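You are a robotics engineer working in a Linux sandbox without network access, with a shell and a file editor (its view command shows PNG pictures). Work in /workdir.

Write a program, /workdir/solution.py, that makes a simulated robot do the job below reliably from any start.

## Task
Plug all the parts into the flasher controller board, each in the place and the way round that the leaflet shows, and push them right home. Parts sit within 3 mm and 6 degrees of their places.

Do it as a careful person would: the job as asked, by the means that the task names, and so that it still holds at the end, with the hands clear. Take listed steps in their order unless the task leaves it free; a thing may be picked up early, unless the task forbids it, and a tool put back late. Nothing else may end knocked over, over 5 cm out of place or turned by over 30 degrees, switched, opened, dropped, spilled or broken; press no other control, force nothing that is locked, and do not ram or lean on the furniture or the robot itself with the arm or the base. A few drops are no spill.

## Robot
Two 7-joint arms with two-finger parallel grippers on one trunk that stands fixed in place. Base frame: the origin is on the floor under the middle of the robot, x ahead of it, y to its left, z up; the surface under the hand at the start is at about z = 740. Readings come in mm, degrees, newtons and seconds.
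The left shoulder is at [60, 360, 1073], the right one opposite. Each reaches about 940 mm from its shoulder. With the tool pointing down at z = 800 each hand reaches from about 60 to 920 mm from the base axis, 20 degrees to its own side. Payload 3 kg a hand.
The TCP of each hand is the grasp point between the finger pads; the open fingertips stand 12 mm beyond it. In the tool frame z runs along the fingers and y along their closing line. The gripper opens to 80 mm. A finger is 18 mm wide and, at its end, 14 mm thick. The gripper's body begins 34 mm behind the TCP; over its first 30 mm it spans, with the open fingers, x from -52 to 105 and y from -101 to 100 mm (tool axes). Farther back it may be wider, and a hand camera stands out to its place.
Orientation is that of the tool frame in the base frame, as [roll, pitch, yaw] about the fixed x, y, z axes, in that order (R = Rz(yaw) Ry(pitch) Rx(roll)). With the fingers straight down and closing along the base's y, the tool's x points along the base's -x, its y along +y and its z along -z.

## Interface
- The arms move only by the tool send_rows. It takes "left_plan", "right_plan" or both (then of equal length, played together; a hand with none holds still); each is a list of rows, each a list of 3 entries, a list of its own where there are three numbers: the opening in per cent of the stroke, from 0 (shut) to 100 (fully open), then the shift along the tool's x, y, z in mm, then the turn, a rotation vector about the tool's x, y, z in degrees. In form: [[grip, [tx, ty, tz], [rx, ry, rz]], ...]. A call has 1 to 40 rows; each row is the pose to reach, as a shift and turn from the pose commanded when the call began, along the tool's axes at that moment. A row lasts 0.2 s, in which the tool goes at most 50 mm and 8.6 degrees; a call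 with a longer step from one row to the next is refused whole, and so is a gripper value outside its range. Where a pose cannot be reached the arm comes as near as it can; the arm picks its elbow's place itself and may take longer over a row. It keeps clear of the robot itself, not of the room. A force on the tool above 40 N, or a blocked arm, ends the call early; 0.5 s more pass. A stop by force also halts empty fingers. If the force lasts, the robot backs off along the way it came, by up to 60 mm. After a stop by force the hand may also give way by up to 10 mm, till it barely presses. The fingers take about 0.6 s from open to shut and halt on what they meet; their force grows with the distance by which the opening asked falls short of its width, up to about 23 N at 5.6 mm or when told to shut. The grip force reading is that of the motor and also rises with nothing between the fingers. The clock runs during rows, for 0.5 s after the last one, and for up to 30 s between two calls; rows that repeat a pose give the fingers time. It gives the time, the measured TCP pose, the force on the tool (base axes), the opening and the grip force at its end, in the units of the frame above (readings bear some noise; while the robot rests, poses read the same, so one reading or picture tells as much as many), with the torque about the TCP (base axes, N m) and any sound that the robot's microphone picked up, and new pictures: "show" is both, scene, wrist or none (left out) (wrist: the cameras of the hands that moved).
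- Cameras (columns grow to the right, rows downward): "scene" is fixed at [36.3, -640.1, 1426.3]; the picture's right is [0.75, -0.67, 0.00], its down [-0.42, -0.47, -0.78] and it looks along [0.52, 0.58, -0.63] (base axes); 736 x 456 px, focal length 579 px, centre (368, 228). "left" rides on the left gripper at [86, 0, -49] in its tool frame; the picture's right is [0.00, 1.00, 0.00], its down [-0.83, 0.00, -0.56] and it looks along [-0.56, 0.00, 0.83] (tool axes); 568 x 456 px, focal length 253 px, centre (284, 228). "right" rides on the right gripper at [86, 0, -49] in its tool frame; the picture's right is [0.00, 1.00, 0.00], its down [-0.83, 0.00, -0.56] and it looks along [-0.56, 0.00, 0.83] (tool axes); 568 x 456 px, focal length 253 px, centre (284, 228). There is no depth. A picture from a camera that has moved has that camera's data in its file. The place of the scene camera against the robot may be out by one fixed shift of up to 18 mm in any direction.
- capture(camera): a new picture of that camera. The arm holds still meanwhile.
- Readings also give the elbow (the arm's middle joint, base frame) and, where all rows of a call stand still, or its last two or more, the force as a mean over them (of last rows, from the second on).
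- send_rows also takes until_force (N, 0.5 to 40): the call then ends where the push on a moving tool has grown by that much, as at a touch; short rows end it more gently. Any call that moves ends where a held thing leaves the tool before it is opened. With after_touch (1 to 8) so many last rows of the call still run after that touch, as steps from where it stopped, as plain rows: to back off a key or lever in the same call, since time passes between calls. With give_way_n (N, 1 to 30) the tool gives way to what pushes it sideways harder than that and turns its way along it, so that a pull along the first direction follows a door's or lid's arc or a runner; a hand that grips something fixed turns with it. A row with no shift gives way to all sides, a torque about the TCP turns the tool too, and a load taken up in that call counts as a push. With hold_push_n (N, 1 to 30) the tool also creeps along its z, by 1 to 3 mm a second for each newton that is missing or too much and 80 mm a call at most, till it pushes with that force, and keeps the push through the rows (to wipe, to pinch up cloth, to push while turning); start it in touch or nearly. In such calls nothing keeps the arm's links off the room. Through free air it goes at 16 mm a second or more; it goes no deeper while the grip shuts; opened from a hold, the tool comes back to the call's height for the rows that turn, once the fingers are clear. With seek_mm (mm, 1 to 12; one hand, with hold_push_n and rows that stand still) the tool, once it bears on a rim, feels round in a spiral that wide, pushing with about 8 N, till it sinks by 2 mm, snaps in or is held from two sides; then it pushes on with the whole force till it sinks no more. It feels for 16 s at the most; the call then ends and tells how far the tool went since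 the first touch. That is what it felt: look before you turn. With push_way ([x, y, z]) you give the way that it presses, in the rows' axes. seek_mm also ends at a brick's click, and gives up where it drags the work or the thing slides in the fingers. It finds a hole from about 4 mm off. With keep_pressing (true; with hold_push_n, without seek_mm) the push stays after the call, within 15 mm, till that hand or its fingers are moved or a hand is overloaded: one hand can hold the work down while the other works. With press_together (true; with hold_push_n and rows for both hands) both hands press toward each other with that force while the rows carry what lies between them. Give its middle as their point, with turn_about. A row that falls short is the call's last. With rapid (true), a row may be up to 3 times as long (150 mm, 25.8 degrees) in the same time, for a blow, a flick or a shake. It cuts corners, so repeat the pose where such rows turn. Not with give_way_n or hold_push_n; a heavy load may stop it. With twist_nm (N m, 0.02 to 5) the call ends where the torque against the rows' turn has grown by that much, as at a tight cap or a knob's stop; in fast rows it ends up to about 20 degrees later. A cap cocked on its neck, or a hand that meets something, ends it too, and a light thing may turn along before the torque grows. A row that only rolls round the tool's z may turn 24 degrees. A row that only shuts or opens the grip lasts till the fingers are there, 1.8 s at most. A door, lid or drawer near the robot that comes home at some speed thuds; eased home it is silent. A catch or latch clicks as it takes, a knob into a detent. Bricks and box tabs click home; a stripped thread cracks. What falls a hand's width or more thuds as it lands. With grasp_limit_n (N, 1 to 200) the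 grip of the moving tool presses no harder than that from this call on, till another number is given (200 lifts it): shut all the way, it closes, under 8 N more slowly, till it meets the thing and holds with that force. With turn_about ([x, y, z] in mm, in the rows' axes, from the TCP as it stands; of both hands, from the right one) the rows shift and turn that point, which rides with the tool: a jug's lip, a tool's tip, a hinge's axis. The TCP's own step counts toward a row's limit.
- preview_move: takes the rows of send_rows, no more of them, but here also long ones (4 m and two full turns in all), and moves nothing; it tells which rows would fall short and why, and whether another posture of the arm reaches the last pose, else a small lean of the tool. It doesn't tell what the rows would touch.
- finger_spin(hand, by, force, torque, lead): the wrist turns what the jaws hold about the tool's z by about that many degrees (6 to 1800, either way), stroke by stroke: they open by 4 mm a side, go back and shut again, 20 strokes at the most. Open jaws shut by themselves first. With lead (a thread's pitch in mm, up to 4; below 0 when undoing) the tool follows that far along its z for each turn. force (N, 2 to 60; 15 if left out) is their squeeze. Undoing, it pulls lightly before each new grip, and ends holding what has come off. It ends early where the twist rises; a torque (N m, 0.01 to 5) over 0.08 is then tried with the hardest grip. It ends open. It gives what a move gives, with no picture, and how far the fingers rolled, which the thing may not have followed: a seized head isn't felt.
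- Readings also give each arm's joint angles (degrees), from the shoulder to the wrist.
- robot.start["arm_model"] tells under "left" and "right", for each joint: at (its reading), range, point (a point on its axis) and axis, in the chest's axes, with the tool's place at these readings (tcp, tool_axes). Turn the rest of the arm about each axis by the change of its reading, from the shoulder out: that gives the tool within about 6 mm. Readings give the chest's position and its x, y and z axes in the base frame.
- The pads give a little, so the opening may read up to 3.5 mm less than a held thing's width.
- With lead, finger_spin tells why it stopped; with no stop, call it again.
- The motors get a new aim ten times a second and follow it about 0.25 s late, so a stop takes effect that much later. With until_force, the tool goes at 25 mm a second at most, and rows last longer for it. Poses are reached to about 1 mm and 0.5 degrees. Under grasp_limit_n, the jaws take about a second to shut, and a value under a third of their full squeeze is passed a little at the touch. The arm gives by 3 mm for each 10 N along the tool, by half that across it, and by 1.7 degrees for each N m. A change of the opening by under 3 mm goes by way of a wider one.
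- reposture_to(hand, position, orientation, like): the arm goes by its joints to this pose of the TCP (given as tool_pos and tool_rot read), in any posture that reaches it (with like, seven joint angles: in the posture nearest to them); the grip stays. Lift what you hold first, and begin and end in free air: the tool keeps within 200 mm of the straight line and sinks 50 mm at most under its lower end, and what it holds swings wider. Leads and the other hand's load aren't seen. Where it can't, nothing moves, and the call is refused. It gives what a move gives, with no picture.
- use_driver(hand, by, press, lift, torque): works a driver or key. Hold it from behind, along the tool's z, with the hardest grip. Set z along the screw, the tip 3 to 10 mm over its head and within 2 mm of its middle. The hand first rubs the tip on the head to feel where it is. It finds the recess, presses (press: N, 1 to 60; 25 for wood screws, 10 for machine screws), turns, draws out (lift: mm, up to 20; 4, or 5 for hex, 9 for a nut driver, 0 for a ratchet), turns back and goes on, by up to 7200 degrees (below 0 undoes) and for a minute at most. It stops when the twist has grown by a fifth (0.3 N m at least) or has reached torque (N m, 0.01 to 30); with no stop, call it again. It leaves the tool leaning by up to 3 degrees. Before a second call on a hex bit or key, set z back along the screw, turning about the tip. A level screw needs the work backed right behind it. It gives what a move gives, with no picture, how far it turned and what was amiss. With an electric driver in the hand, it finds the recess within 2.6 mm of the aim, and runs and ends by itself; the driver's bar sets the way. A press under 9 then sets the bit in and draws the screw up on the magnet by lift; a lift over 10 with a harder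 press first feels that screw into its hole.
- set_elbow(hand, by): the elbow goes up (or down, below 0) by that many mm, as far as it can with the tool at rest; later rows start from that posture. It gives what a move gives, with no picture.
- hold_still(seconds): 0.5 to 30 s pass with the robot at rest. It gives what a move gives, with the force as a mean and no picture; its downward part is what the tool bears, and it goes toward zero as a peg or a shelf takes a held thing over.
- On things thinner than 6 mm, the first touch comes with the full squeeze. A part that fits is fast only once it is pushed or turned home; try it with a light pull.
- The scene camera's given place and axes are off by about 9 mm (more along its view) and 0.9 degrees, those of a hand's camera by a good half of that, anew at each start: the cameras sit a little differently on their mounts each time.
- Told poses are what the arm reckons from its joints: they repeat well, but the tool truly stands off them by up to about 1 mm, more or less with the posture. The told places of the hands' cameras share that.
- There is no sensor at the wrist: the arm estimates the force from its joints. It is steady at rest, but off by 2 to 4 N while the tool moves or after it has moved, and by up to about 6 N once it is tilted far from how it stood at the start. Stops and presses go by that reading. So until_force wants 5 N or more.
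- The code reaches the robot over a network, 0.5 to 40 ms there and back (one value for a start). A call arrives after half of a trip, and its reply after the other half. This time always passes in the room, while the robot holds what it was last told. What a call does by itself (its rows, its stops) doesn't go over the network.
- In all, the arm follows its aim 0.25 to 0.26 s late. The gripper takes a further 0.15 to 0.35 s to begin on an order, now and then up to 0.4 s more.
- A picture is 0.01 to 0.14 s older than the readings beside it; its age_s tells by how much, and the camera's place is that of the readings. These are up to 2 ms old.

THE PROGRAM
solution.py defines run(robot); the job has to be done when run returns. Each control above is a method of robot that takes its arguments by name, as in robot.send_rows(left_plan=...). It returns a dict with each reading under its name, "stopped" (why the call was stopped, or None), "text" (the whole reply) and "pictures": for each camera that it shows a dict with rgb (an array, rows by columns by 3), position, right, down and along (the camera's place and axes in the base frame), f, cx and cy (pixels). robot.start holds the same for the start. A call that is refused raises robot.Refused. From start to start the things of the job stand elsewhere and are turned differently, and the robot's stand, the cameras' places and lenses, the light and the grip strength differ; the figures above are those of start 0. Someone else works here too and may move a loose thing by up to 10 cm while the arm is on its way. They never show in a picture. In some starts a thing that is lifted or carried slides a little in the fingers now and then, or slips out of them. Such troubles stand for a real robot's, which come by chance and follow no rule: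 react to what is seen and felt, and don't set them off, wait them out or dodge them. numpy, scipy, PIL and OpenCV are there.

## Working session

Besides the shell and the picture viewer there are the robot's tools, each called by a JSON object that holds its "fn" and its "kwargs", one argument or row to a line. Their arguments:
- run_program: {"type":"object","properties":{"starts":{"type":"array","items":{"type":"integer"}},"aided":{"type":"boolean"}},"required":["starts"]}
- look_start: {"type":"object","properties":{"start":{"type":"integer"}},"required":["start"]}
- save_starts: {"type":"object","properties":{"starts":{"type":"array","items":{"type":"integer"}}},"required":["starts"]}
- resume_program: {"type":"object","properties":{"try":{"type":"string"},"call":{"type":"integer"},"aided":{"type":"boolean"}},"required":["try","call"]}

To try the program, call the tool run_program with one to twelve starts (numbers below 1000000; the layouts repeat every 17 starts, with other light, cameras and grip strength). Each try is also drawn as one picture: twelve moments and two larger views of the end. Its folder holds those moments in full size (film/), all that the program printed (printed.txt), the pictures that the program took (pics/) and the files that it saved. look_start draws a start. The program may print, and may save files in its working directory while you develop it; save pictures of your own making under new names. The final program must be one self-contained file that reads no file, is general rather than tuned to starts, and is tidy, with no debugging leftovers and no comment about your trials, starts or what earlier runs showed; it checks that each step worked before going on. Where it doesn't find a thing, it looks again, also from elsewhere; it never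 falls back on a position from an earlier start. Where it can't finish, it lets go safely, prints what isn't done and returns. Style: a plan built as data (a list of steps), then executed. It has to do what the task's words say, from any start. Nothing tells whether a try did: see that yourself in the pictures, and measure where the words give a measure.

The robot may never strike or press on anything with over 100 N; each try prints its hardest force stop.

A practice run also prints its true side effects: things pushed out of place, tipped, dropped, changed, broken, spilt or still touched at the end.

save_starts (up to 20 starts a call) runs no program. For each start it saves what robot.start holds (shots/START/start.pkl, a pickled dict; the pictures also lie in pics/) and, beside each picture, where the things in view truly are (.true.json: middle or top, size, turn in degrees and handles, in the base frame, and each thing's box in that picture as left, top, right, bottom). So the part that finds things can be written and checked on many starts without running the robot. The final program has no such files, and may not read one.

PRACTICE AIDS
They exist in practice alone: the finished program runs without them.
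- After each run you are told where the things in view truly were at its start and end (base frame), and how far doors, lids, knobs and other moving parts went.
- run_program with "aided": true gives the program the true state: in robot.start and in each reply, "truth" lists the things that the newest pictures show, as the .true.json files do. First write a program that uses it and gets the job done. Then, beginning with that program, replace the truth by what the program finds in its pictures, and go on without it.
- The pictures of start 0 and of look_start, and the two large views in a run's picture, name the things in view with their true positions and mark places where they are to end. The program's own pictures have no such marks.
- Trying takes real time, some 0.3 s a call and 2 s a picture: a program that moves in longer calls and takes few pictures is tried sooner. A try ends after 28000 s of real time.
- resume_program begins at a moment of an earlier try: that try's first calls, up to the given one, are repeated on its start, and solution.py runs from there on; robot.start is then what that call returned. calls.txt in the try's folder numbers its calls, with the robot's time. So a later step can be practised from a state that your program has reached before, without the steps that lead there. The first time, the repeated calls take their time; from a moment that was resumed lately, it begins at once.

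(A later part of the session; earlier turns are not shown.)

```bash
cd /workdir; cat src/c_kit.py | tail -n +1 | sed -n '135,$p'; cat src/d_vision.py src/e_scene.py
```

```text
# ----------------------------------------------------------------------------------------------
# Pictures, and fitting models to them
# ----------------------------------------------------------------------------------------------

def colour_features(rgb):
    """Two axes of hue and saturation, and the logarithm of brightness."""
    red, green, blue = np.moveaxis(np.asarray(rgb, np.float32), -1, 0)
    level = (red + green + blue) / 3 + 20
    return np.stack([(red - green) / level, (red + green - 2 * blue) / (1.73 * level), np.log(level)], -1)


def colour_classes():
    """Each material's mean features, and a matrix that turns an offset from them into deviations."""
    means = colour_features([colour[:3] for colour in PALETTE.values()])
    scales = []
    for (name, (*_, shade)), mean in zip(PALETTE.items(), means):
        saturation, hue = math.hypot(*mean[:2]), bearing(mean)
        least = {"bench": 0.025, "shadow": 0.035, "black": 0.07, "unknown": 0.5}.get(name, 0.04)
        sigmas = least + 0.16 * saturation, least + 0.03 * saturation, shade
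        scales.append(rotation_by(Z * hue) / sigmas)
    return means, np.array(scales, np.float32)


CLASS_MEANS, CLASS_SCALES = colour_classes()


def likelihoods(features):
    """How likely features are for each material, along a new last axis."""
    flat = features.reshape(-1, 3)
    result = np.empty((len(flat), len(PALETTE)), np.float32)
    for number, (mean, scale) in enumerate(zip(CLASS_MEANS, CLASS_SCALES)):
        offset = (flat - mean) @ scale
        result[:, number] = np.linalg.det(scale) / (1 + np.einsum("ij,ij->i", offset, offset) / 7) ** 5
    return result.reshape(*features.shape[:-1], len(PALETTE))


def hand_shape(opening):
    """What the hand hides from its own camera, in the tool's axes and a little too large."""
    half = opening / 2 - 1
    solids = [block(66, 210, (-130, -33), "unknown")]
    for side in (-1, 1):
        tip = itertools.product((-10.5, 10.5), (side * half, side * (half + 17)), (-9, 13.5))
        root = [(x, side * (half + out), z) for x in (-12.5, 12.5)
                for out, z in ((4, -7), (18, -3), (31, -22), (31, -34), (4, -34))]
        solids += [Solid(list(tip), "unknown"), Solid(root, "unknown")]
    return Model(solids, 100.0)


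def pads(opening):
    """The dark finger pads, in the tool's axes."""
    outline = [(side * x, z) for side in (-1, 1) for x, z in ((9, -5.8), (9, 7), (7.6, 10), (4.6, 11.5))]
    return Model([Solid([(x, side * (opening / 2 + y), z) for x, z in outline for y in (0.4, 9.1)], "black")
                  for side in (-1, 1)])


class Picture:
    """A picture from a hand's camera. The camera has a mount (its pose on the tool) and a tint."""

    def __init__(self, shot, camera, tool, opening):
        self.raw, self.camera, self.tool = shot["rgb"], camera, tool
        self.focal, self.middle = shot["f"], np.array([shot["cx"], shot["cy"]]) - 0.5
        self.size = np.array(self.raw.shape[1::-1])
        self.opening, self.hand = opening, [Thing(hand_shape(opening), tool)]
        coarse = np.stack(np.meshgrid(*(np.arange(0, side + 4, 4) for side in self.size)), -1)
        hidden = cast(self.hand, self.eye, self.rays(coarse.reshape(-1, 2)))[1] >= 0
        self.clear = (~hidden).reshape(coarse.shape[:2]).astype(np.float32)
        self.develop()

    def develop(self):
        """Takes out the camera's tint and the unevenness of the light."""
        self.colours = self.raw.astype(np.float32) / self.camera.tint
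        self.colours *= 140 / self.bench_level()[..., None]
        self.features = colour_features(cv2.GaussianBlur(self.colours, (0, 0), 0.5))

    @property
    def pose(self):
        return self.tool @ self.camera.mount

    @property
    def eye(self):
        return self.pose[:3, 3]

    def taken_from(self, tool):
        """The same picture with the tool put at another pose, for things that ride with the tool."""
        moved = copy.copy(self)
        moved.tool, moved.hand = tool, [Thing(part.model, tool) for part in self.hand]
        return moved

    def bench_level(self):
        """How bright the bench is, or would be, around each pixel."""
        small = cv2.resize(self.colours, None, fx=0.25, fy=0.25, interpolation=cv2.INTER_AREA)
        features, level = colour_features(small), small.mean(2)
        plain = (np.hypot(features[..., 0], features[..., 1]) < 0.035) & (level > 55)
        on_board = cv2.morphologyEx(np.uint8(features[..., 0] < -0.25), cv2.MORPH_CLOSE, np.ones((19, 19)))
        plain &= (self.clear[:len(level), :level.shape[1]] > 0) & (on_board == 0)
        usual = np.median(level[plain]) if plain.sum() > 50 else 140.0
        weight = (plain & (level > 0.5 * usual) & (level < 1.5 * usual)).astype(np.float32)
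        weight = cv2.erode(weight, np.ones((2, 2)))
        local = (cv2.GaussianBlur(level * weight, (0, 0), 6) + 0.05 * usual) / (
            cv2.GaussianBlur(weight, (0, 0), 6) + 0.05)
        return cv2.resize(local.astype(np.float32), tuple(self.size))

    def project(self, points):
        local = apply(inverse(self.pose), points)
        return self.middle + self.focal * local[..., :2] / np.maximum(local[..., 2:], 1)

    def rays(self, pixels):
        flat = (np.asarray(pixels, float) - self.middle) / self.focal
        return unit(np.concatenate([flat, np.ones_like(flat[..., :1])], -1)) @ self.pose[:3, :3].T

    def on_level(self, pixels, height):
        """Where the rays of pixels come down to a height."""
        rays = self.rays(pixels)
        return self.eye + rays * (height - self.eye[2]) / np.minimum(rays[..., 2:], -1e-3)

    def inside(self, pixels, margin=0):
        return np.all((pixels >= margin) & (pixels <= self.size - 1 - margin), axis=-1)

    def scale(self, point):
        """Pixels to a mm at a point."""
        return self.focal / max(apply(inverse(self.pose), point)[2], 1)

    def obliquity(self, point):
        """How much a ball at a point is drawn out in the picture."""
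        return 1 / max(unit(point - self.eye) @ self.pose[:3, 2], 0.5)

    def coarse_shares(self):
        return self.shares(np.stack(np.meshgrid(*(np.arange(0.5, side, 2) for side in self.size)), -1))

    def shares(self, pixels):
        """How the belief about each pixel is shared among the materials."""
        likely = likelihoods(sample(self.features, pixels))
        return likely / likely.sum(-1, keepdims=True)


def sample(image, pixels):
    """An image's values between its pixels, for an array of places."""
    flat = np.asarray(pixels, np.float32).reshape(-1, 2)
    padded = np.pad(flat, ((0, 256 - len(flat) % 256), (0, 0))).reshape(-1, 256, 2)
    values = cv2.remap(image, padded, None, cv2.INTER_LINEAR, borderMode=cv2.BORDER_REPLICATE)
    return values.reshape(-1, *image.shape[2:])[:len(flat)].reshape(*np.shape(pixels)[:-1], *image.shape[2:])


@dataclass
class Edges:
    """Points on the edges that a model shows in a picture, and the way across each in the picture."""
    points: np.ndarray
    pixels: np.ndarray
    across: np.ndarray
    weight: np.ndarray
    inner: np.ndarray
    outer: np.ndarray


def visible_edges(picture, thing, others):
    table = thing.model.edge_points
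    eye = apply(inverse(thing.pose), picture.eye)
    sight = unit(table[:, :3] - eye)
    first, second = dot(table[:, 6:9], sight) < 0, dot(table[:, 9:12], sight) < 0
    crease = first & second & (dot(table[:, 6:9], table[:, 9:12]) < 0.6)
    keep = ((first != second) | crease) & picture.inside(picture.project(apply(thing.pose, table[:, :3])), 6)
    table, sight, crease = table[keep], sight[keep], crease[keep]
    along, corner = table[:, 3:6], table[:, 6:9] + table[:, 9:12]
    outward = unit(np.cross(along, sight))
    outward *= np.where(dot(outward, corner) < 0, -1, 1)[:, None]
    points = table[:, :3] + table[:, 13:14] * (np.where(crease[:, None], unit(corner), outward) - corner)
    world, ahead, aside = (apply(thing.pose, points + way) for way in (0, 0.1 * along, 0.1 * outward))
    pixels = picture.project(world)
    tangent = picture.project(ahead) - pixels
    across = unit(tangent)[:, ::-1] * (1, -1)
    across *= np.sign(dot(across, picture.project(aside) - pixels))[:, None]

    rays = picture.rays(np.concatenate([pixels - 1.6 * across, pixels + 1.6 * across]))
    depth, material, normal = cast([*others, *picture.hand, thing], picture.eye, rays)
    own_depth, met, _ = thing.model.cast(eye, rays[:len(pixels)] @ thing.pose[:3, :3])
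    (inner_depth, outer_depth), (inner, outer) = depth.reshape(2, -1), material.reshape(2, -1)
    reach = np.linalg.norm(world - picture.eye, axis=1)
    slack = 1 + 4 * reach / picture.focal
    differ = (inner != outer) | (dot(*normal.reshape(2, -1, 3)) < 0.6)
    good = ((met == table[:, 14]) & (inner_depth > own_depth - 0.01) & (outer_depth > reach - slack) & differ
            & (outer != MATERIAL["unknown"]))
    weight = np.minimum(table[:, 12] * np.linalg.norm(tangent, axis=1) / 0.25, 1)
    weight *= np.where(inner == outer, 0.35, 1)
    return Edges(*(values[good] for values in (points, pixels, across, weight, inner, outer)))


def find_edges(picture, edges, reach):
    """How far across each edge the picture shows it, in pixels, and how clearly (0 to 1)."""
    steps = np.arange(-reach - 2, reach + 2.1, 0.5)
    line = edges.pixels[:, None] + steps[:, None] * edges.across[:, None]
    side = edges.across[:, None, ::-1] * (1, -1)
    profile = sum(sample(picture.colours, line + k * side) for k in (-0.8, 0, 0.8)) / 3
    slope = np.linalg.norm(profile[:, 5:-1] - profile[:, 1:-5], axis=2)
    level = (profile[:, 5:-1] + profile[:, 1:-5]).mean(2)[:, 1:-1] / 2
    before, here, after = slope[:, :-2], slope[:, 1:-1], slope[:, 2:]
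    rows = np.arange(len(line))
    likely = likelihoods(colour_features(profile))
    share = np.sqrt(likely[rows, :, edges.inner] / likely.max(2))
    proper = share[:, :-8] * np.where((edges.inner == edges.outer)[:, None], 1, 1 - 0.6 * share[:, 8:])
    contrast = here / (here + 10 + 0.15 * level) * (0.3 + 0.7 * proper)
    merit = np.where((here > before) & (here >= after), contrast, 0) * np.exp(-0.7 * (steps[4:-4] / reach) ** 2)
    best = rows, merit.argmax(1)
    bend = np.minimum(before[best] - 2 * here[best] + after[best], -1e-6)
    fraction = np.clip((before[best] - after[best]) / (2 * bend), -0.5, 0.5)
    return steps[4:-4][best[1]] + 0.5 * fraction, np.where(merit[best] > 0, contrast[best], 0)


def edge_slopes(picture, where, edges):
    """By how many pixels each edge moves across for a step of the model."""
    to_camera = inverse(picture.pose) @ where
    local = apply(to_camera, edges.points)
    pull = np.c_[edges.across, -dot(edges.across, local[:, :2]) / local[:, 2]] * picture.focal / local[:, 2:]
    pull = pull @ to_camera[:3, :3]
    return np.c_[pull, np.radians(np.cross(edges.points, pull))]


def fit(guess, pictures, others, reaches=(5, 3, 2, 1.5)):
    """The thing, moved within its doubt to where its edges lie on those of the pictures."""
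    thing, known = guess, np.linalg.inv(guess.doubt)
    for reach in reaches:
        slopes, offsets, weights = [np.zeros((0, 6))], [[]], [[]]
        for picture in pictures:
            edges = visible_edges(picture, thing, others)
            if len(edges.points):
                offset, clarity = find_edges(picture, edges, reach)
                slopes.append(edge_slopes(picture, thing.pose, edges))
                offsets.append(offset)
                weights.append(edges.weight * clarity * 3)
        slopes, offsets, weights = np.vstack(slopes), np.concatenate(offsets), np.concatenate(weights)
        pull_back, step = known @ step_between(guess.pose, thing.pose), np.zeros(6)
        for width in reach * np.array([1, 0.6, 0.4, 0.3, 0.3]):
            weighted = slopes.T * (weights / (1 + ((offsets - slopes @ step) / width) ** 2))
            doubt = np.linalg.inv(weighted @ slopes + known)
            step = doubt @ (weighted @ offsets - pull_back)
        thing = replace(guess, pose=nudged(thing.pose, step), doubt=doubt)
    return thing


def edge_support(thing, pictures, others):
    """How clearly the pictures show the thing's edges where they should be (0 to 1)."""
    found, total = 0.0, 3.0
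    for picture in pictures:
        edges = visible_edges(picture, thing, others)
        if len(edges.points):
            offset, clarity = find_edges(picture, edges, 1.5)
            found += edges.weight @ (clarity * np.exp(-0.5 * (offset / 0.7) ** 2))
            total += edges.weight.sum()
    return found / total


# ----------------------------------------------------------------------------------------------
# Finding the big things, and calibrating the cameras on the board
# ----------------------------------------------------------------------------------------------

BENCH_ABOUT = 740.0
MAP_STEP = 3.0
MAP_GRID = np.stack(np.meshgrid(np.arange(150, 1150, MAP_STEP), np.arange(-750, 750, MAP_STEP)), -1)


def seen_at(picture, points):
    """The pixels of points, and which of them the picture shows past its own hand."""
    pixels = picture.project(points)
    return pixels, picture.inside(pixels) & (sample(picture.clear, pixels / 4) > 0.99)


def map_of(pictures, materials, height):
    """From above: how surely each place at a height shows these materials (-1 to 1; 0 if unseen)."""
    points = np.dstack([MAP_GRID, np.full(MAP_GRID.shape[:2], height)])
    total, count = np.zeros((2, *MAP_GRID.shape[:2]), np.float32)
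    for picture in pictures:
        pixels, seen = seen_at(picture, points)
        total[seen] += 2 * picture.shares(pixels[seen])[:, [MATERIAL[name] for name in materials]].sum(1) - 1
        count += seen
    return total / np.maximum(count, 1)


def best_place(shown, model, materials, window, yaws):
    """How well (-1 to 1), and where at best, a window about a model's origin matches a map."""
    span = int(math.hypot(*window) / MAP_STEP)
    steps = np.arange(-span, span + 1) * MAP_STEP
    grid = np.stack(np.meshgrid(steps, steps, [1000.0]), -1).reshape(-1, 3)
    met = model.cast(grid, np.tile(-Z, (len(grid), 1)))[1]
    within = np.all(np.abs(grid[:, :2]) <= window, axis=1)
    marked = np.isin(model.materials[met], [MATERIAL[name] for name in materials])
    wanted, unwanted = within & marked, within & ~marked
    pattern = np.float32(wanted / wanted.sum() - unwanted / unwanted.sum()).reshape(len(steps), -1) / 2
    best = (-1.0, None)
    for yaw in yaws:
        kernel = cv2.warpAffine(pattern, cv2.getRotationMatrix2D((span, span), -float(yaw), 1), pattern.shape)
        _, score, _, (column, row) = cv2.minMaxLoc(cv2.filter2D(shown, -1, kernel, borderType=cv2.BORDER_CONSTANT))
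        if score > best[0]:
            best = (score, shift(*MAP_GRID[row, column], 0) @ turn(Z, yaw))
    return best


def find_board(picture, yaws=range(0, 360, 4)):
    """The board as one picture shows it, or None."""
    height, greens = BENCH_ABOUT + BOARD_HEIGHT, ("laminate", "green")
    score, flat = best_place(map_of([picture], greens, height + 4), BOARD, greens, (128, 76), yaws)
    if score < 0.25:
        return None
    start, around = shift(0, 0, height) @ flat, [Thing(BENCH, shift(0, 0, height - 60))]
    guess = Thing(BOARD, start, doubt_of(start, (10, 10, 15, 1, 1, 4)))
    board = fit(guess, [picture], around, (12, 9, 7, 5, 4, 3, 2, 1.5))
    return board if edge_support(board, [picture], around) > 0.25 else None


def tint_of(picture, board):
    """The camera's colour cast, from the bare bench before and behind the board."""
    points = [(x, side * y, -BOARD_HEIGHT) for x in range(-150, 150, 6) for y in range(100, 150, 6)
              for side in (-1, 1)]
    pixels, seen = seen_at(picture, apply(board.pose, points))
    colours = sample(cv2.blur(picture.raw, (5, 5)), pixels[seen]) + 1.0
    return np.median(colours / colours.mean(1, keepdims=True), axis=0).astype(np.float32)


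TOOL_DOUBT = np.array([0.4, 0.4, 0.4, 0.06, 0.06, 0.06])


def centre_on_pads(camera, pictures):
    """Shifts a camera's mount so that the open fingers lie where its pictures show them."""
    riding = [picture.taken_from(np.eye(4)) for picture in pictures if picture.camera is camera]
    for picture in riding:
        picture.hand = []
    guess = Thing(pads(riding[0].opening), np.eye(4), doubt_of(np.eye(4), (3, 3, 3, 0.01, 0.01, 0.01)))
    found = fit(guess, riding, [], (9, 6, 4, 2, 1.5))
    if edge_support(found, riding, []) > 0.25:
        camera.mount = shift(-found.pose[:3, 3]) @ camera.mount
        camera.pad_point = apply(inverse(camera.mount), np.zeros(3))


def calibrate(sightings):
    """Sets the cameras' mounts so that their sightings of the board agree, and gives the board's pose.

    A sighting is a picture, the board's pose in that camera's axes, and the doubt of that pose.
    """
    cameras = list({picture.camera: None for picture, *_ in sightings})
    mounts, first = [camera.mount for camera in cameras], sightings[0][0].pose @ sightings[0][1]
    scales = [np.linalg.inv(np.linalg.cholesky(4 * doubt + doubt_of(first, TOOL_DOUBT, picture.tool)))
              for picture, _, doubt in sightings]

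    def settle(steps):
        for camera, mount, step in zip(cameras, mounts, steps.reshape(-1, 6)[1:]):
            camera.mount = nudged(mount, step)
        return nudged(first, steps[:6])

    def misfit(steps):
        board = settle(steps)
        errors = [scale @ step_between(picture.pose @ local, board)
                  for (picture, local, _), scale in zip(sightings, scales)]
        errors += [step_between(camera.told, camera.mount) / (10, 10, 10, 2, 2, 2) for camera in cameras]
        errors += [apply(camera.mount, camera.pad_point) / 0.1 for camera in cameras if camera.pad_point is not None]
        return np.concatenate([*errors, board[2, :2] / 0.0005, [(board[2, 3] - BENCH_ABOUT - BOARD_HEIGHT) / 2]])

    return settle(least_squares(misfit, np.zeros(6 + 6 * len(cameras)), loss="soft_l1", f_scale=2).x)


ON_BENCH = np.array([8, 8, 0.01, 0.01, 0.01, 4])


def find_fittings(pictures, board, bench):
    """The parts holders, the leaflet and the tape, as far as the pictures show them."""
    level, found = bench.pose[2, 3], []
    facing = bearing(board.pose[:3, 0])

    for model, materials, height, window, yaws, count in (
            (HOLDER, ["pink"], HOLDER_HEIGHT, (60, 80), np.arange(0, 180, 4), 2),
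            (LEAFLET, ["white", "cream", "metal"], 0, (240, 30), facing + np.arange(-30, 31, 1.5), 1),
            (TAPE, ["tape", "yellow"], 0, (16, 200), facing + np.arange(-10, 11), 1)):
        shown = map_of(pictures, materials, level + height)
        for _ in range(count):
            score, flat = best_place(shown, model, materials, window, yaws)
            if score > 0.35:
                start = shift(0, 0, level) @ flat
                guess = Thing(model, start, doubt_of(start, ON_BENCH))
                found.append(fit(guess, pictures, [bench, board, *found], (7, 4, 2)))
                shown[np.linalg.norm(MAP_GRID - flat[:2, 3], axis=2) < 85] = -1
    return found


CELL = 8.0
CELLS = np.stack(np.meshgrid(np.arange(150, 1200, CELL), np.arange(-850, 850, CELL)), -1)


def bare_bench(picture):
    """Which of a picture's coarse pixels show the bench, in light or shade, or the tape on it."""
    names = ("bench", "shadow", "tape")
    bare = picture.coarse_shares[..., [MATERIAL[name] for name in names]].sum(-1) > 0.5
    return np.float32(cv2.morphologyEx(np.uint8(bare), cv2.MORPH_CLOSE, np.ones((3, 3))))


def map_clutter(pictures, bench, known):
    """Boxes round whatever else stands on the bench, and the cells where the bench is free.

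    A place is empty if some picture shows the bench, or a known thing, through it.
    """
    level, heights = bench.pose[2, 3], np.array([0, 10, 25, 45, 70, 100, 135, 175])
    points = np.stack([np.dstack([CELLS, np.full(CELLS.shape[:2], level + height)]) for height in heights])
    views, bare, empty = np.zeros((3, *points.shape[:3]))
    for picture in pictures:
        pixels = np.stack(np.meshgrid(*(np.arange(0.5, side, 2) for side in picture.size)), -1)
        covered = cast(known, picture.eye, picture.rays(pixels[::2, ::2].reshape(-1, 2)))[1] >= 0
        covered = cv2.dilate(np.float32(covered).reshape(pixels[::2, ::2].shape[:2]), np.ones((5, 5)))
        pixels, seen = seen_at(picture, points)
        seen &= picture.rays(pixels)[..., 2] < -0.35
        views += seen
        through = seen & (sample(bare_bench(picture), pixels / 2) > 0.9)
        bare += through
        empty += through | (seen & (sample(covered, pixels / 4) > 0.9))
    free, sure = (cv2.morphologyEx(np.uint8(count[0] > 0.5 * views[0]), cv2.MORPH_OPEN, np.ones((5, 5))) for count in (empty, bare))
    _, labels, stats, _ = cv2.connectedComponentsWithStats(free)
    outline = cv2.convexHull(cv2.findNonZero(sure * (labels == 1 + stats[1:, 4].argmax())))
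    on_bench = cv2.erode(cv2.fillConvexPoly(np.zeros_like(free), outline, 1), np.ones((3, 3))) > 0
    layers = np.cumprod((empty == 0) & (views > 0) & on_bench, axis=0).sum(0)
    tops = np.where(layers > 1, np.r_[heights, 220][layers], 0)
    tops = tops[:len(tops) // 2 * 2, :tops.shape[1] // 2 * 2].reshape(len(tops) // 2, 2, -1, 2).max(axis=(1, 3))
    spans = [(*about(x, 2 * CELL), *about(y, 2 * CELL), level, level + tops[row, column])
             for row, column in np.argwhere(tops) for x, y in [CELLS[2 * row, 2 * column] + CELL / 2]]
    return Boxes.spanning(*spans), (free > 0) & on_bench
```

```bash
cd /workdir; cat src/f_parts.py
```

```text
# ----------------------------------------------------------------------------------------------
# Finding parts
# ----------------------------------------------------------------------------------------------

@dataclass(eq=False)
class Part(Thing):
    """merit: how well it explains its pictures. lead: by how much it beats itself turned round.

    blades_seen: whether the yaw of a buzzer, which doesn't show from above, has been found.
    """
    kind: Kind = None
    merit: float = 0.0
    lead: float = 0.0
    blades_seen: bool = False

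    @property
    def upright(self):
        return self.pose[2, 2] > 0.9

    @property
    def foot(self):
        return apply(self.pose, self.model.corners)[:, 2].min()

    def at(self, where, doubt=None):
        return replace(self, pose=where, doubt=self.doubt if doubt is None else doubt)

    def settled_on(self, level):
        return self.at(shift(0, 0, level - self.foot) @ self.pose)


def height_under(things, places):
    """The height of the topmost surface at each place."""
    depth = np.full(len(places), np.inf)
    eyes = np.c_[np.asarray(places)[:, :2], np.full(len(places), 2000.0)]
    for thing in things:
        back = inverse(thing.pose)
        depth = np.minimum(depth, thing.model.cast(apply(back, eyes), np.tile(-back[:3, 2], (len(eyes), 1)))[0])
    return 2000 - depth


def gains(picture, pixels, others):
    """For each pixel and material, how much better (-1 to 1) it explains the pixel than the other things do.

    Also gives how far each pixel's ray is free; that is 0 where the picture shows nothing.
    """
    depth, expected, _ = cast([*others, *picture.hand], picture.eye, picture.rays(pixels))
    likely = likelihoods(sample(picture.features, pixels))
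    likely[:, MATERIAL["black"]] += 0.5 * likely[:, MATERIAL["grey"]]
    usual = likely[np.arange(len(pixels)), expected]
    usual += np.where(expected == MATERIAL["bench"], 0.3 * likely[:, MATERIAL["shadow"]], 0)
    floor = likely[:, MATERIAL["unknown"], None]
    hidden = (expected == MATERIAL["unknown"]) | ~picture.inside(pixels)
    return (likely - usual[:, None]) / (likely + usual[:, None] + floor), np.where(hidden, 0, depth)


def window_about(picture, point, radius, cells):
    steps = np.linspace(-1, 1, cells) * radius * picture.scale(point) * picture.obliquity(point)
    return picture.project(point) + np.stack(np.meshgrid(steps, steps), -1)


def agreement(part, pictures, others):
    """How well (up to 1) the part explains its pixels, less for its colour spilling over its outline."""
    score, area, body = 0.0, 60.0, MATERIAL[part.kind.colour]
    for picture in pictures:
        pixels = window_about(picture, part.centre, part.model.radius + 5, 44).reshape(-1, 2)
        gain, free = gains(picture, pixels, others)
        depth, material, _ = cast([part], picture.eye, picture.rays(pixels))
        shown, covered = depth < free + 1, np.uint8(material >= 0).reshape(44, 44)
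        rim = (cv2.dilate(covered, np.ones((9, 9))) > cv2.dilate(covered, np.ones((3, 3)))).ravel() & (free > 0)
        score += np.maximum(gain[shown, material[shown]], gain[shown, body]).sum() - gain[rim, body].clip(0).sum()
        area += shown.sum()
    return score / area


def marks_shown(part, pictures, others):
    """The evidence, up to 1 a picture and mark, for or against screws, stripe or chip being where they should."""
    evidence, body = 0.0, MATERIAL[part.kind.colour]
    for picture in pictures:
        window = window_about(picture, part.centre, part.model.radius, 64)
        pixels, seen = window.reshape(-1, 2), picture.inside(window.reshape(-1, 2))
        depth, material, normal = cast([part], picture.eye, picture.rays(pixels))
        seen &= depth < cast([*others, *picture.hand], picture.eye, picture.rays(pixels))[0]
        seen &= cv2.erode(np.uint8(seen).reshape(64, 64), np.ones((3, 3))).ravel() > 0
        features = sample(picture.features, pixels)
        for number in set(material[seen]) - {body, MATERIAL["brass"]}:
            marked = seen & (material == number)
            plain = seen & (material == body) & (normal @ unit(normal[marked].mean(0)) > 0.7)
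            if plain.sum() > 10:
                way = CLASS_MEANS[number] - CLASS_MEANS[body]
                strength = (features[marked].mean(0) - np.median(features[plain], axis=0)) @ way / (way @ way)
                area = marked.sum() * np.sum((window[0, 1] - window[0, 0]) ** 2)
                evidence += min(area / 40, 1) * np.clip(strength / 0.12 - 1, -1, 1)
    return evidence


def resting_poses(kind, rest, picture, pixel, others):
    """The poses in which a part could rest like that with its middle on a pixel's ray, each with its doubt."""
    level, around = others[0].pose[2, 3], np.array([(0, 0, 0), (7, 0, 0), (-7, 0, 0), (0, 7, 0), (0, -7, 0)])
    rise, result = apply(rest, kind.model.centre)[2], []
    span = 360 // max(len(kind.turns), 2) if abs(rest[2, 2]) > 0.99 else 360
    for support, tolerance in ((0, 1), (PLATE_HEIGHT, 1), (HOLDER_HEIGHT, 1), (BOARD_HEIGHT, 1), (BOARD_HEIGHT + 11, 4)):
        for sunk in {0, rest[2, 3] * (rest[2, 2] > 0.99 and support in (HOLDER_HEIGHT, BOARD_HEIGHT + 11))}:
            place = picture.on_level(pixel, level + support - sunk + rise) - rise * Z
            if np.abs(height_under(others, place + around) - level - support).min() < tolerance:
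                doubt = (4, 4, 4, 12, 12, 12) if support > 20 else (4, 4, 0.3, 4, 4, 12) if sunk else (4, 4, 0.1, 0.5, 0.5, 12)
                result += [(shift(place) @ turn(Z, yaw) @ rest, doubt) for yaw in range(0, span, 15)]
    return result


def likely_poses(kind, picture, pixel, others):
    """For each way of resting, the two poses that best explain the picture about a pixel, as parts."""
    cells, slack, chosen = 26, 8, []
    middle = picture.on_level(pixel, others[0].pose[2, 3] + 15)
    wide = window_about(picture, middle, 1.1 * kind.model.radius * (cells + 2 * slack) / cells, cells + 2 * slack)
    gain, free = gains(picture, wide.reshape(-1, 2), others)
    gain = np.where(free > np.linalg.norm(middle - picture.eye) - 45, gain[:, MATERIAL[kind.colour]] + 0.2, 0)
    shifted = np.lib.stride_tricks.sliding_window_view(gain.reshape(wide.shape[:2]), (cells, cells))
    rays = picture.rays(wide[slack:-slack, slack:-slack].reshape(-1, 2))
    for rest in kind.rests:
        poses = resting_poses(kind, rest, picture, pixel, others)
        if not poses:
            continue
        backs = np.array([inverse(where) for where, _ in poses])
        eyes = np.repeat(backs[:, :3, :3] @ picture.eye + backs[:, :3, 3], len(rays), axis=0)
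        met = kind.model.cast(eyes, (rays @ backs[:, :3, :3].transpose(0, 2, 1)).reshape(-1, 3))[1]
        drawn = kind.model.materials[met].reshape(len(poses), -1) == MATERIAL[kind.colour]
        scores, first = drawn @ shifted.reshape(-1, cells * cells).T, len(chosen)
        for number in np.argsort(-scores.max(1)):
            where, sigmas = poses[number]
            if len(chosen) < first + 2 and all(np.linalg.norm(step_between(where, part.pose)[3:]) > 35
                                               or abs(where[2, 3] - part.pose[2, 3]) > 4 for part in chosen[first:]):
                row, column = divmod(scores[number].argmax(), 2 * slack + 1)
                centre = apply(where, kind.model.centre)
                moved = picture.on_level(pixel + wide[row, column] - wide[slack, slack], centre[2])
                where = shift(moved - centre) @ where
                chosen.append(Part(kind.model, where, doubt_of(where, sigmas, shift(moved)), kind))
    return chosen


def best_views(part, pictures, others, count=3):
    """The pictures that show a part unhidden and largest."""
    rated, corners = [], apply(part.pose, part.model.corners)
    points = part.centre + np.array([(0, 0, 4), (9, 0, 4), (-9, 0, 4), (0, 9, 4), (0, -9, 4)])
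    for picture in pictures:
        pixels, seen = seen_at(picture, points)
        if seen.sum() >= 3:
            seen &= cast(others, picture.eye, picture.rays(pixels))[0] > np.linalg.norm(part.centre - picture.eye) - 15
            area = cv2.contourArea(cv2.convexHull(np.float32(picture.project(corners))))
            rated.append((seen.mean() ** 2 * area / picture.obliquity(part.centre) ** 2, picture))
    return [picture for rating, picture in sorted(rated, key=lambda pair: -pair[0])[:count] if rating > 30]


def oddness(part):
    """What counts against a way of resting that is seldom found: on its head, or on a narrow side."""
    return 0.08 if part.pose[2, 2] < -0.7 else 0.04 if abs(part.pose[2, 0]) > 0.7 > part.pose[2, 2] else 0.0


def rated(part, pictures, others):
    """The part with its merit; turned half round if its marks and outline speak for that."""
    half_turn = turn(Z, 180)
    rivals = [part]
    if len(part.kind.turns) == 1:
        rivals.append(part.at(part.pose @ half_turn, adjoint(half_turn) @ part.doubt @ adjoint(half_turn).T))
    marks = np.array([marks_shown(rival, pictures, others) for rival in rivals])
    outline = np.array([edge_support(rival, pictures, others) for rival in rivals])
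    support = marks + 4 * outline
    support[0] += min(part.lead, 1)
    best = np.argmax(support)
    merit = 0.5 * agreement(rivals[best], pictures, others) + 0.75 * outline[best] - oddness(part)
    return replace(rivals[best], merit=merit + 0.12 * np.clip(marks[best] / len(pictures), -1, 1), lead=np.ptp(support))


def fitted(guess, pictures, others):
    """The part fitted to pictures and rated."""
    reach = np.clip(3 * max(picture.scale(guess.centre) for picture in pictures), 3, 7)
    return rated(fit(guess, pictures, others, (reach, 0.6 * reach, 2, 1.5)), pictures, others)


def patches(picture, colour, others):
    """Part-sized patches of a colour that the other things don't account for: worth, pixel and place."""
    pixels = np.stack(np.meshgrid(*(np.arange(0.5, side, 2) for side in picture.size)), -1)
    number, marked = MATERIAL[colour], np.zeros(pixels.shape[:2], np.uint8)
    possible = picture.coarse_shares[..., [number] + [MATERIAL["grey"]] * (colour == "black")].sum(-1) > 0.15
    gain, free = gains(picture, pixels[possible], others)
    marked[possible] = (gain[:, number] > 0.5) & (free > 0) & (free < 600)
    marked = cv2.morphologyEx(cv2.morphologyEx(marked, cv2.MORPH_OPEN, np.ones((2, 2)), anchor=(0, 0)),
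                              cv2.MORPH_CLOSE, np.ones((3, 3)))
    _, _, stats, middles = cv2.connectedComponentsWithStats(marked)
    result = []
    for (*_, width, height, area), middle in zip(stats[1:], 2 * middles[1:] + 2.5):
        place = picture.on_level(middle, others[0].pose[2, 3] + 15)
        to_mm = 2 / picture.scale(place)
        if 50 < area * to_mm ** 2 < 3500 and max(width, height) * to_mm < 110:
            result.append((area / picture.obliquity(place) ** 5, middle, place))
    return result


def leanings(part):
    """Guesses of how a part may lean on something instead of resting level."""
    level_axes = [unit(axis * (1, 1, 0)) for axis in part.pose[:3, :3].T if abs(axis[2]) < 0.6]
    for axis, angle in itertools.product(level_axes, (-25, 25)):
        where = shift(part.centre) @ turn(axis, angle) @ shift(-part.centre) @ part.pose
        yield part.at(where, doubt_of(where, (4, 4, 4, 12, 12, 12), shift(part.centre)))


def refined(guesses, pictures, others):
    """The likeliest of some guesses, fitted to the pictures but with their first doubt; the best first."""
    viewed = [(guess, best_views(guess, pictures, others)) for guess in guesses]
    ranked = sorted(((agreement(guess, views, others) - 2 * oddness(guess), guess, views)
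                     for guess, views in viewed if views), key=lambda row: -row[0])
    rivals = [(fitted(guess, views, others), guess) for rating, guess, views in ranked[:5]
              if rating > max(ranked[0][0] - 0.35, 0.05)]
    return sorted((replace(part, doubt=axes @ guess.doubt @ axes.T, lead=0.0) for part, guess in rivals
                   for axes in [adjoint(inverse(part.pose) @ guess.pose)] if part.merit > 0.3), key=lambda part: -part.merit)


def best_part(guesses, pictures, others):
    """The guess that fits the pictures best, or None. Beside other things it may also lean."""
    rivals = refined(guesses, pictures, others)
    if not rivals:
        return None
    best = rivals[0]
    if best.merit < 0.8 and min(best.boxes.gap(thing.boxes) for thing in others[1:]) < 4:
        leaning = [part for rival in rivals[:3] for part in refined(leanings(rival), pictures, others)]
        best = max([best] + [replace(part, merit=part.merit - 0.04) for part in leaning], key=lambda part: part.merit)
    return fitted(best, best_views(best, pictures, others, 4) or pictures[:1], others)


def find_parts(kinds, pictures, others, wanted):
    """Parts of these kinds, best first, at places that wanted(place) accepts; others[0] is the bench."""
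    found = []
    for colour in dict.fromkeys(kind.colour for kind in kinds):
        known, tried = others + [part for part in found if part.merit > 0.55], []
        leads = [(picture, *patch) for picture in pictures for patch in patches(picture, colour, known)]
        for picture, _, pixel, place in sorted(leads, key=lambda lead: -lead[1]):
            sure = [part for part in found if part.merit > 0.55]
            explained = any(np.linalg.norm(np.cross(part.centre - picture.eye, picture.rays(pixel)))
                            < 0.8 * part.model.radius for part in sure if part.kind.colour == colour)
            tries = 5 if any(np.linalg.norm(place - part.centre) < 20 for part in found) else 2
            if explained or not wanted(place) or sum(np.linalg.norm(place - old) < 15 for old in tried) >= tries:
                continue
            tried.append(place)
            best = best_part([guess for kind in KINDS if kind.colour == colour
                              for guess in likely_poses(kind, picture, pixel, others + sure)], pictures, others + sure)
            if best and best.merit > 0.35:
                same = [part for part in found if np.linalg.norm(part.centre - best.centre) < 15]
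                if all(part.merit < best.merit for part in same):
                    found = [part for part in found if part not in same] + [best]
    return sorted((part for part in found if part.kind in kinds), key=lambda part: -part.merit)


BLADE_YAWS = np.arange(0, 180, 2.0)


def blade_evidence(buzzer, picture, others):
    """For each of the yaws, how well its blades account for the upright edges seen under a standing buzzer."""
    foot = buzzer.pose[:3, 3] - 4 * Z
    steps = np.arange(-10, 10.1, 0.2) * picture.scale(foot)
    pixels = picture.project(foot) + np.stack(np.meshgrid(steps, steps[10:-10:2]), -1)
    rays, blur = picture.rays(pixels.reshape(-1, 2)), 0.8 / (steps[1] - steps[0])
    free = cast([*others, *picture.hand], picture.eye, rays)[0] > np.linalg.norm(foot - picture.eye) - 9
    free &= ~np.isin(cast([buzzer], picture.eye, rays)[1], [MATERIAL["white"], MATERIAL["black"]])
    free = cv2.erode(np.uint8(free).reshape(pixels.shape[:2]), np.ones((5, 7))) > 0
    image = cv2.GaussianBlur(np.log(sample(picture.colours, pixels) + 8), (0, 0), blur / 2)
    slopes = np.array([np.gradient(np.roll(image, by, axis=1), axis=1)[free] for by in range(-2, 3)])
    evidence = np.zeros(len(BLADE_YAWS))
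    for number, yaw in enumerate(BLADE_YAWS if free.sum() > 300 else []):
        back = inverse(shift(buzzer.pose[:3, 3]) @ turn(Z, yaw))
        _, met, normal = buzzer.model.cast(apply(back, picture.eye), rays @ back[:3, :3].T)
        faces = [np.float32((met == solid) & (np.abs(normal[:, 0]) > least)).reshape(free.shape)
                 for solid in (2, 3) for least in (-1, 0.7)]
        faces = np.array([np.gradient(cv2.GaussianBlur(face, (0, 0), blur, sigmaY=blur / 2), axis=1)[free] for face in faces])
        shares = faces @ slopes
        explained = np.sum(shares * np.linalg.solve(faces @ faces.T + np.diag([0.01, 0.05] * 2), shares), axis=(1, 2))
        evidence[number] = -np.log(1 - explained.max() / np.sum(slopes[2] ** 2) * 0.9)
    return evidence
```

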